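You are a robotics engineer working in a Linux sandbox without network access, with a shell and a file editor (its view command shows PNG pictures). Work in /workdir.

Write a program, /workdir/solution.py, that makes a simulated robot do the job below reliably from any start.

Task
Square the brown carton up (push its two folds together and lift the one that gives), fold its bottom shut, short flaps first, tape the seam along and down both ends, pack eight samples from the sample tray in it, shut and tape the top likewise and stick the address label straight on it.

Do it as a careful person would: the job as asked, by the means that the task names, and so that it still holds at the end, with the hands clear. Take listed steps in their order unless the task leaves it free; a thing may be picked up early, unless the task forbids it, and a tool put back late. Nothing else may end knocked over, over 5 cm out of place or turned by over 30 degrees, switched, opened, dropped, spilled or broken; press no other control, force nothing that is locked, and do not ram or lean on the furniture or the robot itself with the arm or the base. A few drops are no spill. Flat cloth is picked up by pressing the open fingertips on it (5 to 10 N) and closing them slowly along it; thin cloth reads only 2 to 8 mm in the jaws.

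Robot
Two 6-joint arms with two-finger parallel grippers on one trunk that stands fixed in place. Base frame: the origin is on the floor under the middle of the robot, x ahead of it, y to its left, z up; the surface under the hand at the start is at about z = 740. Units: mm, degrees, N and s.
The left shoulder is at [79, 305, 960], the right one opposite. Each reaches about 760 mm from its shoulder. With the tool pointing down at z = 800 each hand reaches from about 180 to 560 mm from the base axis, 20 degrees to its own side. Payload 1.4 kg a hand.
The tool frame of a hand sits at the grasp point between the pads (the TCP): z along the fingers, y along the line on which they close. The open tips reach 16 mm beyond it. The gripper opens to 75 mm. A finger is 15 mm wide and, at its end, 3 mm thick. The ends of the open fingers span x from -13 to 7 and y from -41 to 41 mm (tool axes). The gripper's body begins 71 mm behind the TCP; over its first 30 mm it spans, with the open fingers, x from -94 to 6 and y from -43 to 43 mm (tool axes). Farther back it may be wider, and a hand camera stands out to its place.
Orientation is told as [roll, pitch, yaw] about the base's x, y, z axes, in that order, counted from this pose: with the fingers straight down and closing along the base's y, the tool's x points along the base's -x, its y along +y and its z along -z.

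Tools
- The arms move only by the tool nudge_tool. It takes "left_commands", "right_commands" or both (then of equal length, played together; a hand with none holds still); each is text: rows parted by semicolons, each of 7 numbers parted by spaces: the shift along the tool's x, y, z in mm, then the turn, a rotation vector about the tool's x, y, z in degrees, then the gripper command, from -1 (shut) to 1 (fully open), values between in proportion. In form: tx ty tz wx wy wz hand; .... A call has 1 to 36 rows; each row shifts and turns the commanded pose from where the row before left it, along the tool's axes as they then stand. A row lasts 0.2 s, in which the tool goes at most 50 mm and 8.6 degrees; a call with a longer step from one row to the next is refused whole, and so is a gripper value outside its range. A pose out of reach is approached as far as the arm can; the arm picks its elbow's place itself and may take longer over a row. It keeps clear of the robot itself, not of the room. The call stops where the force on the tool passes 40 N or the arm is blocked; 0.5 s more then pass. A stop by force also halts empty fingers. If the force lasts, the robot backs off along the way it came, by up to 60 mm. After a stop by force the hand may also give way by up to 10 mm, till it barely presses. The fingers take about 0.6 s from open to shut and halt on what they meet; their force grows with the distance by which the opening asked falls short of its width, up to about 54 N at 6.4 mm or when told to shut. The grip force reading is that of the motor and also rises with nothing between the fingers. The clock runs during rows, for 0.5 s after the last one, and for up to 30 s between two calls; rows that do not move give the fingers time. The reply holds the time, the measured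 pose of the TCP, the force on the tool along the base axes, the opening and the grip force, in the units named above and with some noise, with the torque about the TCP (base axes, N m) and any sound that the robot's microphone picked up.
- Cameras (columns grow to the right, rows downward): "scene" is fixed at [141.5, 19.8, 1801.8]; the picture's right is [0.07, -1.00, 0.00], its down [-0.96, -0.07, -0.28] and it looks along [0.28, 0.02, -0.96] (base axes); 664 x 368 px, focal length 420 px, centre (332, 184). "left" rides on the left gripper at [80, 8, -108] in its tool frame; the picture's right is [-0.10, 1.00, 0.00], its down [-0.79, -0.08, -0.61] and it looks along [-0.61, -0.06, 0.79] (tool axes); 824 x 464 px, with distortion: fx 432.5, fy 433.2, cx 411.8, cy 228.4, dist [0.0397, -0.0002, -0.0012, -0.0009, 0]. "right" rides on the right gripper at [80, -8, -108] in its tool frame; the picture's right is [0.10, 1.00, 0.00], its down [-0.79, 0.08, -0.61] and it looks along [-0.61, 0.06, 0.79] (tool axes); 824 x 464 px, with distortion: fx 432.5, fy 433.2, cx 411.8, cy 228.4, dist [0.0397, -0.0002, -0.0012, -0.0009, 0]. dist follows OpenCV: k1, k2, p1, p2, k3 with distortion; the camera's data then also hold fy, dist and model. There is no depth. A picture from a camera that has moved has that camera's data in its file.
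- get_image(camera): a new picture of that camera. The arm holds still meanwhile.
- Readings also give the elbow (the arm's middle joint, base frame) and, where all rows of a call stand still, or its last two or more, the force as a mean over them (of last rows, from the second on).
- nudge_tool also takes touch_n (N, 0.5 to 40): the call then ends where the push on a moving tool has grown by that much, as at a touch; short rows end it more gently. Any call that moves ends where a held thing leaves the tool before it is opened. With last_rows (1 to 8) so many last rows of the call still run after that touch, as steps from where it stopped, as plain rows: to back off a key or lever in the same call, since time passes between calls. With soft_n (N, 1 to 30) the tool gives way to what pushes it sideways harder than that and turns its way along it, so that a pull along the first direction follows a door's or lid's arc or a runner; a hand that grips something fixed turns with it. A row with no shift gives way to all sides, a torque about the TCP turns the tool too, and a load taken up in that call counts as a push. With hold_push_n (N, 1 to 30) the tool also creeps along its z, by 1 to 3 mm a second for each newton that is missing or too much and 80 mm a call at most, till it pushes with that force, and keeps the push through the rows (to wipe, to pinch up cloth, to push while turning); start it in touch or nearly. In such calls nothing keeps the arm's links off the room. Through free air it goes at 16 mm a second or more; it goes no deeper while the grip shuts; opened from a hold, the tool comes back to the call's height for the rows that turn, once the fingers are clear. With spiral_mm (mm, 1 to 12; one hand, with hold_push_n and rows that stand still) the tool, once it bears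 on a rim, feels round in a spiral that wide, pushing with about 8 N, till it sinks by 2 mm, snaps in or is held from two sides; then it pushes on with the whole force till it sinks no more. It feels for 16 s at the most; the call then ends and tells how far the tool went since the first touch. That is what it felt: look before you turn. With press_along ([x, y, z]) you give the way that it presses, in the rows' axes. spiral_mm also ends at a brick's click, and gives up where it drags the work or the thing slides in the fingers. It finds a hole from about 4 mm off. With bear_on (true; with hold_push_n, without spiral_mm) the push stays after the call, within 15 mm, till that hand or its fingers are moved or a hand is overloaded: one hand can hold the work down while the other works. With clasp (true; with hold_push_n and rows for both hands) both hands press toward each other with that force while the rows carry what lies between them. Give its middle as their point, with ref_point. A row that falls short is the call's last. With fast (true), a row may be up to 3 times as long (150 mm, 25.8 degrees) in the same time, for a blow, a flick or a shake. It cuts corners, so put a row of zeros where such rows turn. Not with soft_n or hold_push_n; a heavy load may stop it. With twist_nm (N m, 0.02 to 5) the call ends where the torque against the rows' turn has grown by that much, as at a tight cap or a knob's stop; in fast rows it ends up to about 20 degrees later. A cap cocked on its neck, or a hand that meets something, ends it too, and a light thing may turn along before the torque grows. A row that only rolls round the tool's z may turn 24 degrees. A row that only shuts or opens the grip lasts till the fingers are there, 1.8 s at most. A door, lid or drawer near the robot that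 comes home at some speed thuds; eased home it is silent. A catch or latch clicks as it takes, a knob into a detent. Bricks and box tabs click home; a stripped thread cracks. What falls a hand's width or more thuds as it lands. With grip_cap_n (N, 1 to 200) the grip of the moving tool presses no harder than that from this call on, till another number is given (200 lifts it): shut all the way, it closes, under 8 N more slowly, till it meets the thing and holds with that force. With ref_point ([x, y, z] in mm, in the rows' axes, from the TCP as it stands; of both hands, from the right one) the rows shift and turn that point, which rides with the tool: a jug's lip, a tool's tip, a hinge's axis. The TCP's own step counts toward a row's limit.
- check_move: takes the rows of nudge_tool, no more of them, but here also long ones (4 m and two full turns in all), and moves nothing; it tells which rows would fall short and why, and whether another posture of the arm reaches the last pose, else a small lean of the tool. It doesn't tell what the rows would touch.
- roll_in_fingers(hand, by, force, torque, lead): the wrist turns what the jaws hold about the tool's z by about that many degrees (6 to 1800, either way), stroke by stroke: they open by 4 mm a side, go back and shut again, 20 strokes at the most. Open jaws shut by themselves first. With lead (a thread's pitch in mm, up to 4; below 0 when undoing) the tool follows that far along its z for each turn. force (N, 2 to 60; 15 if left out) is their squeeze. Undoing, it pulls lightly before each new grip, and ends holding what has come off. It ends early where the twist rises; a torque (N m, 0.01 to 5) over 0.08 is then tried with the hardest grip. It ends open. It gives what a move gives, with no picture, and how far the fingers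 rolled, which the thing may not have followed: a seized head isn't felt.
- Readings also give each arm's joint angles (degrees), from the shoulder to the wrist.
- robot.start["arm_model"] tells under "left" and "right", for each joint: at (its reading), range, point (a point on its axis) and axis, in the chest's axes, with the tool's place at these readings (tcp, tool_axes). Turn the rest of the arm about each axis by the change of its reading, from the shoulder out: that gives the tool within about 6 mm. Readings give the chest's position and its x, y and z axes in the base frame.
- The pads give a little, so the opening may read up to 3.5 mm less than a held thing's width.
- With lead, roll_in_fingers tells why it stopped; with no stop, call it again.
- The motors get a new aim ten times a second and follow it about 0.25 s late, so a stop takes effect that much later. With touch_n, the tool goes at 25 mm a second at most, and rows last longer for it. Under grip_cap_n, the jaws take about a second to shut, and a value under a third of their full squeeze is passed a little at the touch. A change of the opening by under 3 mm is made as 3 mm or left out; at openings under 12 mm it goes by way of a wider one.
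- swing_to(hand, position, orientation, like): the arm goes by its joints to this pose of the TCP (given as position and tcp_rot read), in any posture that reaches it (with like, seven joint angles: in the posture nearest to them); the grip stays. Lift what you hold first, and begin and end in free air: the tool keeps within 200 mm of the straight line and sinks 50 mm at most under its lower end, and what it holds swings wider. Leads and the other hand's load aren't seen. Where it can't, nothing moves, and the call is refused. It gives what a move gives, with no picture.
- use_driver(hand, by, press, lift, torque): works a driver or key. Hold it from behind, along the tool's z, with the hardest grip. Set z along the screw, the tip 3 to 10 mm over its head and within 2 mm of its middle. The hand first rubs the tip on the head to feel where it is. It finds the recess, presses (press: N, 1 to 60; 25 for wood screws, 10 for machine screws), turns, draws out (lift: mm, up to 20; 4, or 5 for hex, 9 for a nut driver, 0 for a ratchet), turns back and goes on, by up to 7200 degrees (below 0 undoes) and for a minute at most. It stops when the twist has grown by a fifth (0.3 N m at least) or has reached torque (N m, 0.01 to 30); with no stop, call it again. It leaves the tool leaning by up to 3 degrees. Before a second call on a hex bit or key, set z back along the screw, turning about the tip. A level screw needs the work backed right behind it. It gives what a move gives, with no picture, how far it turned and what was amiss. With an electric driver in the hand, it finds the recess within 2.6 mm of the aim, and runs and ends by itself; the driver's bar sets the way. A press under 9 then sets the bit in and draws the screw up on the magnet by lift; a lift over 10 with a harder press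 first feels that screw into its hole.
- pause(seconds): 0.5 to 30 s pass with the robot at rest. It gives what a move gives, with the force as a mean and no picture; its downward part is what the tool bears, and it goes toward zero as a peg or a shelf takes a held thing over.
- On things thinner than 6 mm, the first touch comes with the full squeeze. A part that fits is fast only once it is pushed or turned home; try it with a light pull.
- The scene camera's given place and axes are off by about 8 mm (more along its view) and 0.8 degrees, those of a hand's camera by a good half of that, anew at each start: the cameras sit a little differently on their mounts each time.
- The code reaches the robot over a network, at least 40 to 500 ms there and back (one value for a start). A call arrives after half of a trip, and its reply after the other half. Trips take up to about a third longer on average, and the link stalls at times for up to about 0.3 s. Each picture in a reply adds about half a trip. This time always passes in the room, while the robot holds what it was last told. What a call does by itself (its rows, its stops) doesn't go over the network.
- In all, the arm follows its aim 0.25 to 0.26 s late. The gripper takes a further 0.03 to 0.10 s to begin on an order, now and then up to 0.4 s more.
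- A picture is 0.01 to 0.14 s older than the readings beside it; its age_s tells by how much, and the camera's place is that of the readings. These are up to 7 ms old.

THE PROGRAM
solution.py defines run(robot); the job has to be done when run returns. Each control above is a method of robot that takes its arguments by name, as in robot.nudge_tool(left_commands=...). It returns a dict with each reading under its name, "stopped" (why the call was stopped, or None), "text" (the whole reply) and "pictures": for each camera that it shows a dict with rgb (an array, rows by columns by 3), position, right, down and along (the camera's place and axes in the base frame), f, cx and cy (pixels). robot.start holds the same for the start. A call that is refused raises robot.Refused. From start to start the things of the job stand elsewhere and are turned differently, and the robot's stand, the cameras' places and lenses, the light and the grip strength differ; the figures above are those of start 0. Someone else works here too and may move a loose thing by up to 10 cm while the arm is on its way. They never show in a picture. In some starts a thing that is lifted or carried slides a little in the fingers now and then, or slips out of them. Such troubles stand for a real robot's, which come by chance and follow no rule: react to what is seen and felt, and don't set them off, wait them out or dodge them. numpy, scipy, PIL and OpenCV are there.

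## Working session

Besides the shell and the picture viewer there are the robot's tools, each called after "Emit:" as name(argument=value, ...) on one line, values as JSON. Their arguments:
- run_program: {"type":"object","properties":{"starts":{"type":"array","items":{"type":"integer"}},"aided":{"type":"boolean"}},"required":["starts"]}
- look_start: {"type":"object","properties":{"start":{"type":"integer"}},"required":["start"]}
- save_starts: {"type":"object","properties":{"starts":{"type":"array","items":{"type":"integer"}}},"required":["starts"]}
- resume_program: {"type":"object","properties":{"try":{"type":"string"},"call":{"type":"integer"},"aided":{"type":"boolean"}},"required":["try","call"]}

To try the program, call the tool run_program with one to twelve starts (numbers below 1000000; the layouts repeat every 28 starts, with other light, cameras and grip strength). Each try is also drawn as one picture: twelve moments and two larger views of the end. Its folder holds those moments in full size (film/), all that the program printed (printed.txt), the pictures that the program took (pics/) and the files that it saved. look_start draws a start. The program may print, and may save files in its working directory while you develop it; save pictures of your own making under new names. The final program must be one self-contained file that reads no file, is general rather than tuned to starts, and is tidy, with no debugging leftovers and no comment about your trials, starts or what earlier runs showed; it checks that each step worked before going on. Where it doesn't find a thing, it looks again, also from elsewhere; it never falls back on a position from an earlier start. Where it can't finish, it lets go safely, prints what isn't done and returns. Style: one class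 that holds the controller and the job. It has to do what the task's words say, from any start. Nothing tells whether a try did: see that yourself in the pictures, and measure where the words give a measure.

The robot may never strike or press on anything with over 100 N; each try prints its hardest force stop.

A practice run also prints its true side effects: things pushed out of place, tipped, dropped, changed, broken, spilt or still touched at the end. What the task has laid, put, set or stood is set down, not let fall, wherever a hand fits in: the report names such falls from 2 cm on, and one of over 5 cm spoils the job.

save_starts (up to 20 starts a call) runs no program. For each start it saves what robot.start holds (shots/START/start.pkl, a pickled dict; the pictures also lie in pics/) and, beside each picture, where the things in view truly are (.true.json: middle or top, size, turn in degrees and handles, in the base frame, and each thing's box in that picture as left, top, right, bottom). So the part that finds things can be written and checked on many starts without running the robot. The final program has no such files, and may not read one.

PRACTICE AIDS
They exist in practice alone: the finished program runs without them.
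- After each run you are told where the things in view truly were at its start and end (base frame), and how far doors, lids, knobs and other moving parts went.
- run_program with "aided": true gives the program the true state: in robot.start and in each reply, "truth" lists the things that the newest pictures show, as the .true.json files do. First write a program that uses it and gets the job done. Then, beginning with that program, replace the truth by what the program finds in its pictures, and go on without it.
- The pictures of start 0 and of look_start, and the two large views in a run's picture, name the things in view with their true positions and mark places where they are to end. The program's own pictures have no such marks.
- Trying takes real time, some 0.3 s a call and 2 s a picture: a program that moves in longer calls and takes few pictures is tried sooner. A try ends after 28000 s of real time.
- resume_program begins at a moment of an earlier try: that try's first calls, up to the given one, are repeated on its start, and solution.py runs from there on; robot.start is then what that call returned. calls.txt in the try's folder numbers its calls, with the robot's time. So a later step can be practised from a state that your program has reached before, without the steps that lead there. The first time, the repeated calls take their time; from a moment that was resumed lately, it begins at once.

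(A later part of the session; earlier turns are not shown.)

```bash
cd /workdir; ls; ls dev src tmp | head -150
```

```text
dev
pics
runs
shots
solution.py
src
start0
tmp
dev:
b.sh
base.py
cal1.py
cal2.py
cal3.py
ctl.py
dry.py
e1.py
e10.py
e11.py
e12.py
e13.py
e14.py
e15.py
e16.py
e17.py
e18.py
e19.py
e2.py
e20.py
e21.py
e22.py
e3.py
e4.py
e5.py
e6.py
e7.py
e8.py
e9.py
g.py
gd.py
h.py
lay.py
layouts.pkl
mont.py
mounts.pkl
show.sh
v.py

src:
a_math.py

tmp:
a.png
c1.py
c2.py
cal.pkl
data.pkl
f1.py
f2.py
f3.py
f4.py
f5.py
jar.pkl
log.txt
m0.png
m14.png
o.py
res.py
s.py
s0.png
s0.py
states.pkl
t.py
```

```bash
cd /workdir; cat src/a_math.py; cat dev/base.py dev/ctl.py
```

```text
"""Squares, tapes, packs and labels a carton with two arms. Units: mm, degrees, N and s."""
from itertools import combinations, product
from types import SimpleNamespace as Record

import cv2
import numpy as np
from scipy.optimize import least_squares

HANDS = ('left', 'right')
SIDE = {'left': 1, 'right': -1}
X, Y, Z = np.eye(3)
NONE = np.zeros(3)

# The arms: joint ranges, link lengths and weights (N), stiffness of the motors (N m/rad),
# and the give (degrees per N m) and play (degrees) of the gears, which the readings leave out.
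LOW = np.array([-148, -88, 15, -87, 3, -117.0])
HIGH = np.array([173, 118, 162, 87, 177, 117.0])
UPPER, FORE, CRANK = 264.0, np.hypot(245, 60), np.degrees(np.arctan2(60, 245))
WEIGHTS = np.array([0, 11.8, 8.8, 4.4, 3.4, 6.9])
STIFFNESS = np.array([300, 300, 300, 14, 12.5, 12])
GIVE = np.array([0, 0.045, 0.045, 0.42, 0.5, 0])
PLAY = np.array([0, 0, 0, 0.15, 0.16, 0])
DOWN = np.diag([-1.0, 1.0, -1.0])
WRIST = np.array([-44, 0, -166.3])
TIP = np.array([0, 0, 16.0])


def vec(*parts):
    return np.array(parts, float)


def norm(v):
    return np.linalg.norm(v, axis=-1)


def unit(v):
    return v / (norm(v)[..., None] + 1e-12)


def sin(a):
    return np.sin(np.radians(a))


def cos(a):
    return np.cos(np.radians(a))


def bearing(v):
    return np.degrees(np.arctan2(v[1], v[0]))


def wrap(a, period=360):
    return (a + period / 2) % period - period / 2


def rx(a):
    return np.array([[1, 0, 0], [0, cos(a), -sin(a)], [0, sin(a), cos(a)]])


def ry(a):
    return np.array([[cos(a), 0, sin(a)], [0, 1, 0], [-sin(a), 0, cos(a)]])


def rz(a):
    return np.array([[cos(a), -sin(a), 0], [sin(a), cos(a), 0], [0, 0, 1]])


def rotation(turn):
    return cv2.Rodrigues(np.radians(np.asarray(turn, float)))[0]


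def turn_of(R):
    return np.degrees(cv2.Rodrigues(R)[0].ravel())


def chain(hand, q):
    """The TCP, the tool's axes, and a point on and the direction of each joint's axis."""
    side = SIDE[hand]
    swing = rz(-side * q[0])
    shoulder = vec(60, 300 * side, 960) + 20 * swing[:, 0]
    elbow = shoulder + swing @ ry(q[1]) @ vec(0, 0, UPPER)
    cuff = elbow + swing @ ry(q[1] + q[2] - 90) @ vec(245, 0, 60)
    bent = swing @ ry(q[1] + q[2] + q[3] - 180)
    wrist = cuff - 74 * bent[:, 2]
    R = bent @ rx(side * (q[4] - 90)) @ rz(side * q[5]) @ DOWN
    points = np.array([vec(60, 300 * side, 960), shoulder, elbow, cuff, wrist, wrist])
    axes = np.array([-side * Z, *[swing[:, 1]] * 3, side * bent[:, 0], -side * R[:, 2]])
    return wrist - R @ WRIST, R, points, axes


def solve(hand, p, R):
    """The joint angles for a pose of the TCP, whatever their ranges."""
    side = SIDE[hand]
    wrist = p + R @ WRIST - vec(60, 300 * side, 960)
    M = rz(-bearing(wrist)) @ R @ DOWN
    pitch = bearing((M[2, 2], M[0, 2]))
    out, up = norm(wrist[:2]) - 20 + 74 * sin(pitch), wrist[2] + 74 * cos(pitch)
    bend = np.degrees(np.arccos(np.clip((out ** 2 + up ** 2 - UPPER ** 2 - FORE ** 2) / (2 * UPPER * FORE), -1, 1)))
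    lean = bearing((up, out)) - bearing((UPPER + FORE * cos(bend), FORE * sin(bend)))
    return vec(-side * bearing(wrist), lean, bend + CRANK, pitch + 180 - lean - bend - CRANK,
               90 - side * np.degrees(np.arcsin(np.clip(M[1, 2], -1, 1))), side * bearing((M[1, 1], M[1, 0])))


def sag(hand, q):
    """How far the arm's weight turns each joint beyond its reading."""
    _, R, points, axes = chain(hand, q)
    middles = np.vstack([(points[:3] + points[1:4]) / 2, points[4] + 40 * SIDE[hand] * axes[4], points[4],
                         points[4] + 70 * R[:, 2]])
    torque = np.array([axes[j] @ np.cross(WEIGHTS[j:] @ (middles[j:] - points[j]), -Z) for j in range(6)]) / 1000
    return GIVE * torque + PLAY * np.tanh(torque / 0.05)
import numpy as np, cv2, time, pickle
from scipy.spatial.transform import Rotation as Rot
np.set_printoptions(precision=1, suppress=True, linewidth=170)
R0 = np.diag([-1.0, 1.0, -1.0])
def rv(v): return Rot.from_rotvec(np.asarray(v, float), degrees=True).as_matrix()
def logr(R): return Rot.from_matrix(R).as_rotvec(degrees=True)
def rx(a): return rv([a, 0, 0])
def ry(a): return rv([0, a, 0])
def rz(a): return rv([0, 0, a])
def rpy(r, p, y): return rz(y) @ ry(p) @ rx(r) @ R0
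def torpy(R): return Rot.from_matrix(R @ R0.T).as_euler('xyz', degrees=True)
def unit(v):
    v = np.asarray(v, float); return v / np.linalg.norm(v)
def V(*a): return np.array(a, float)
def frame(z, x=None, y=None):
    z = unit(z)
    if x is not None:
        x = np.asarray(x, float); x = unit(x - z * (x @ z)); y = np.cross(z, x)
    else:
        y = np.asarray(y, float); y = unit(y - z * (y @ z)); x = np.cross(y, z)
    return np.column_stack([x, y, z])
IDX = [0, 1, 3, 4, 5, 6]
LIM = np.array([[-148, 173], [-88, 118], [2, 163], [-88, 88], [2, 178], [-118, 118.]])
UP, FORE, BEND = 264.0, np.hypot(245, 60), np.degrees(np.arctan2(60, 245))
def fk(h, q, full=False):
    s = 1 if h == 'right' else -1
    A = rz(s * q[0]); sh = V(60, -300 * s, 960) + A @ V(20, 0, 0)
    el = sh + A @ ry(q[1]) @ V(0, 0, UP); p4 = el + A @ ry(q[1] + q[2] - 90) @ V(245, 0, 60)
    B = A @ ry(q[1] + q[2] + q[3] - 180); w = p4 + B @ V(0, 0, -74)
    R = B @ rx(-s * (q[4] - 90)) @ rz(-s * q[5]) @ R0
    p = w + R @ V(44, 0, 166.3)
    return (p, R, [sh, el, p4, w], B) if full else (p, R)
def ik(h, p, R):
    s = 1 if h == 'right' else -1
    w = p - R @ V(44, 0, 166.3) - V(60, -300 * s, 960)
    a = np.arctan2(w[1], w[0]); c, n = np.cos(a), np.sin(a)
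    M = np.array([[c, n, 0], [-n, c, 0], [0, 0, 1]]) @ R @ R0
    pitch = np.arctan2(M[0, 2], M[2, 2]); lean = -np.arcsin(np.clip(M[1, 2], -1, 1)); spin = np.arctan2(M[1, 0], M[1, 1])
    r, z = np.hypot(w[0], w[1]) - 20 + 74 * np.sin(pitch), w[2] + 74 * np.cos(pitch)
    d = np.hypot(r, z)
    e = np.arccos(np.clip((d * d - UP * UP - FORE * FORE) / (2 * UP * FORE), -1, 1))
    q2 = np.degrees(np.arctan2(r, z) - np.arctan2(FORE * np.sin(e), UP + FORE * np.cos(e)))
    q3 = np.degrees(e) + BEND
    q = V(s * np.degrees(a), q2, q3, np.degrees(pitch) + 180 - q2 - q3, 90 - s * np.degrees(lean), -s * np.degrees(spin))
    return q, min((q - LIM[:, 0]).min(), (LIM[:, 1] - q).min(), (UP + FORE - d - 2) * 0.7)
def jac(h, q):
    p, R = fk(h, q); J = np.zeros((6, 6))
    for i in range(6):
        p1, R1 = fk(h, q + 0.01 * np.eye(6)[i])
        J[:, i] = np.r_[(p1 - p) / 1000 / np.radians(0.01), logr(R1 @ R.T) / 0.01]
    return J
STIFF = V(300, 300, 300, 14, 12.5, 12)
def load(h, p, R, F, at=(0, 0, 0)):
    """commanded pose at which the tool, standing at p,R, pushes with F at the tool point `at`"""
    q = ik(h, np.array(p, float), R)[0]; F = np.array(F, float)
    return fk(h, q + np.degrees(jac(h, q).T @ np.r_[F, np.cross(R @ np.array(at) / 1000, F)] / STIFF))
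def I(v): return ','.join('%d' % round(x) for x in np.ravel(v))
def I(v): return ','.join('%d' % round(x) for x in np.ravel(v))
OFF = {'left': V(-0.79,0.53,-0.61,1.11,-1.17,1.73), 'right': V(-1.69,0.72,0,1.29,-3.44,-1.69)}
def shift(h, p, R, sign): return fk(h, ik(h, p, R)[0] + sign * OFF[h])
class Count:
    def __init__(s, robot, ctl): s.r, s.c, s.n, s.st = robot, ctl, RESUME[0] if RESUME else 0, {}
    def __getattr__(s, k):
        def f(**kw):
            r = getattr(s.r, k)(**kw); s.n += 1; s.keep(); return r
        return f
    def keep(s):
        if hasattr(s.c, 'g'):
            s.st[s.n] = (s.n, {h: [x.tolist() for x in v] for h, v in s.c.cmd.items()}, {h: float(v) for h, v in s.c.g.items()}); pickle.dump(s.st, open('states.pkl', 'wb'))
class Ctl:
    def __init__(s, robot):
        st = robot.start; s.robot = robot = Count(robot, s)
        if 'left_position' not in st: st = robot.pause(seconds=0.5)
        s.r = st
        s.kin = ('left', 'right')
        s.cmd = {h: s.pose(h) for h in s.kin}
        s.g = {h: float(np.clip(st[h + '_grip_width'] / 37.5 - 1, -1, 1)) if st[h + '_grip_force'] < 8 else -1 for h in s.kin}
        if RESUME: s.cmd = {h: tuple(np.array(x) for x in v) for h, v in RESUME[1].items()}; s.g = RESUME[2]
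        s.quiet = False
        s.log = open('log.txt', 'w'); s.shots = []
    def say(s, *a): print(*a, file=s.log); s.log.flush()
    def pose(s, h): return shift(h, np.array(s.r[h + '_position']), rpy(*s.r[h + '_tcp_rot']), 1)
    def q(s, h): return np.array(s.r[h + '_joint angles'])[IDX]
    def force(s, h): return np.array(s.r[h + '_force'])
    def play(s, paths, **kw):
        n = max(len(v) for v in paths.values())
        paths = {h: v + [v[-1]] * (n - len(v)) for h, v in paths.items()}
        for h, v in paths.items():
            for i, (p, R, g) in enumerate(v):
                q, m = ik(h, p, R)
                if m < -0.5: raise RuntimeError(f'UNREACH {h} {i}/{len(v)} {p} {torpy(R)} {q} {m:.1f}')
        fine = {h: [] for h in paths}
        for i in range(n):
            prev = {h: v[i - 1] if i else (*s.cmd[h], s.g[h]) for h, v in paths.items()}
            m = max(int(max(np.linalg.norm(v[i][0] - prev[h][0]) / 47, np.linalg.norm(logr(prev[h][1].T @ v[i][1])) / 8.2)) + 1 for h, v in paths.items())
            for h, v in paths.items(): fine[h] += s.line(prev[h], v[i], m)
        paths = fine; n = max(len(v) for v in paths.values())
        for a in range(0, n, 36):
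            args = {}
            for h, v in paths.items():
                p0, Ra = shift(h, *s.cmd[h], -1); rows = []
                for p, R, g in v[a:a + 36]:
                    s.cmd[h] = (p, R); p, R = shift(h, p, R, -1)
                    rows.append(' '.join('%.3f' % x for x in np.r_[Ra.T @ (p - p0), logr(Ra.T @ R), g])); p0, Ra = p, R
                args[h + '_commands'] = '; '.join(rows); s.g[h] = g
            s.r = r = s.robot.nudge_tool(**args, **kw)
            s.shots.append(({h: s.cmd[h] for h in s.kin}, {k: v for k, v in r.items() if k != 'pictures'})); pickle.dump(s.shots, open('data.pkl', 'wb'))
            for k in r:
                if 'out of reach' in k and not r['stopped']: r['stopped'] = k[:5] + ' SHORT ' + str(r[k])
            extra = [l for l in r['text'].split('\n') if not l.startswith(('left', 'right', 'chest', 'time', 'stops so far'))]
            for h in (() if s.quiet and not r['stopped'] else paths):
                pp, RR = s.pose(h); p, R = s.cmd[h]
                s.say('#%d' % s.robot.n, h[0], I(pp), I(torpy(RR)), 'e', I(pp - p), I(logr(RR @ R.T)), 'F', I(s.force(h)), 'w%.0f' % r[h + '_grip_width'], (r['stopped'] or '')[:90], *[x for x in extra if not x.startswith('stopped')])
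            if r['stopped'] or kw.get('hold_push_n') or kw.get('soft_n'):
                for h in paths: s.cmd[h] = s.pose(h)
                s.robot.keep()
            if r['stopped']: return r
        return r
    def line(s, a, b, n):
        (p0, Ra, g0), (p1, Rb, g1) = a, b; w = logr(Ra.T @ Rb)
        return [(p0 + (p1 - p0) * t, Ra @ rv(w * t), g1) for t in np.arange(1, n + 1) / n]
    def go(s, left=None, right=None, step=35, turn=8, **kw):
        way = {h: (w if isinstance(w, list) else [w]) for h, w in (('left', left), ('right', right)) if w is not None}
        cur = {h: (*s.cmd[h], s.g[h]) for h in way}; paths = {h: [] for h in way}
        for k in range(max(len(w) for w in way.values())):
            nxt = {}
            for h, w in way.items():
                t = tuple(w[min(k, len(w) - 1)]) + (None, None)
                nxt[h] = tuple(c if x is None else (np.array(x, float) if i < 2 else x) for i, (c, x) in enumerate(zip(cur[h], t)))
            n = max(int(max(np.linalg.norm(nxt[h][0] - cur[h][0]) / step, np.linalg.norm(logr(cur[h][1].T @ nxt[h][1])) / turn)) + 1 for h in way)
            for h in way: paths[h] += s.line(cur[h], nxt[h], n)
            cur = nxt
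        return s.play(paths, **kw)
    def jpath(s, h, p, R, g=None):
        qa, qb = ik(h, *s.cmd[h])[0], ik(h, np.array(p, float), R)[0]
        n = int(np.abs(qb - qa).max() / 7) + 1
        return [(*fk(h, qa + (qb - qa) * t), s.g[h] if g is None else g) for t in np.arange(1, n + 1) / n]
    def jgo(s, **w): return s.play({h: s.jpath(h, *a) for h, a in w.items()})
    def mv(s, h, p=None, R=None, g=None, **kw): return s.go(**{h: (p, R, g)}, **kw)
    def pic(s, cam, names=()):
        r = s.robot.get_image(camera=cam); s.truth = {t['name']: t for t in r.get('truth', [])}
        s.alltruth = r.get('truth', [])
        for n in s.truth:
            if any(k in n for k in names): s.say('   T', {k: v for k, v in s.truth[n].items() if k not in ('box', 'moves', 'shut_open')})
        return r['pictures'][cam]
    def tr(s, names, keys=('centre', 'now', 'yaw', 'tilt')):
        s.say('      T', *[f"{t['name'].replace('brown carton ', '')}:{' '.join(I(t[k]) if k != 'now' else str(t[k]) for k in keys if k in t)}" for t in s.r.get('truth', []) if any(t['name'].endswith(n) for n in names)])
    def view(s, h, target, R, dist, up=22):
        c = V(80, 8 if h == 'left' else -8, -108); a = np.radians(38 - up)
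        d = V(-np.sin(a), 0, np.cos(a))
        return np.array(target) - R @ (c + d * dist), R
    def T(s, name): return ([t for t in s.r.get('truth', []) if t['name'].endswith(name)] + [None])[0]
    def ang(s):
        for t in s.r['truth']:
            if t['name'].endswith('wall'): return round(180 - t['now'], 1) if 'back' in t['name'] else t['now']
    def flaps(s): return ' '.join('%s%s:%.0f' % (t['name'].split()[2][0], t['name'].split()[3][0], t['now']) for t in s.r['truth'] if t['name'].endswith('flap'))
    def servo(s, gain=1.0, **w):
        tg = {}
        for h, (p, R, g) in w.items():
            d = (ik(h, *s.cmd[h])[0] - ik(h, *s.pose(h))[0]) * V(1, 1, 1, 1.25, 1.25, 1.25)
            tg[h] = (*fk(h, ik(h, p, R)[0] + gain * d), g)
        return s.go(**tg, step=12)
```

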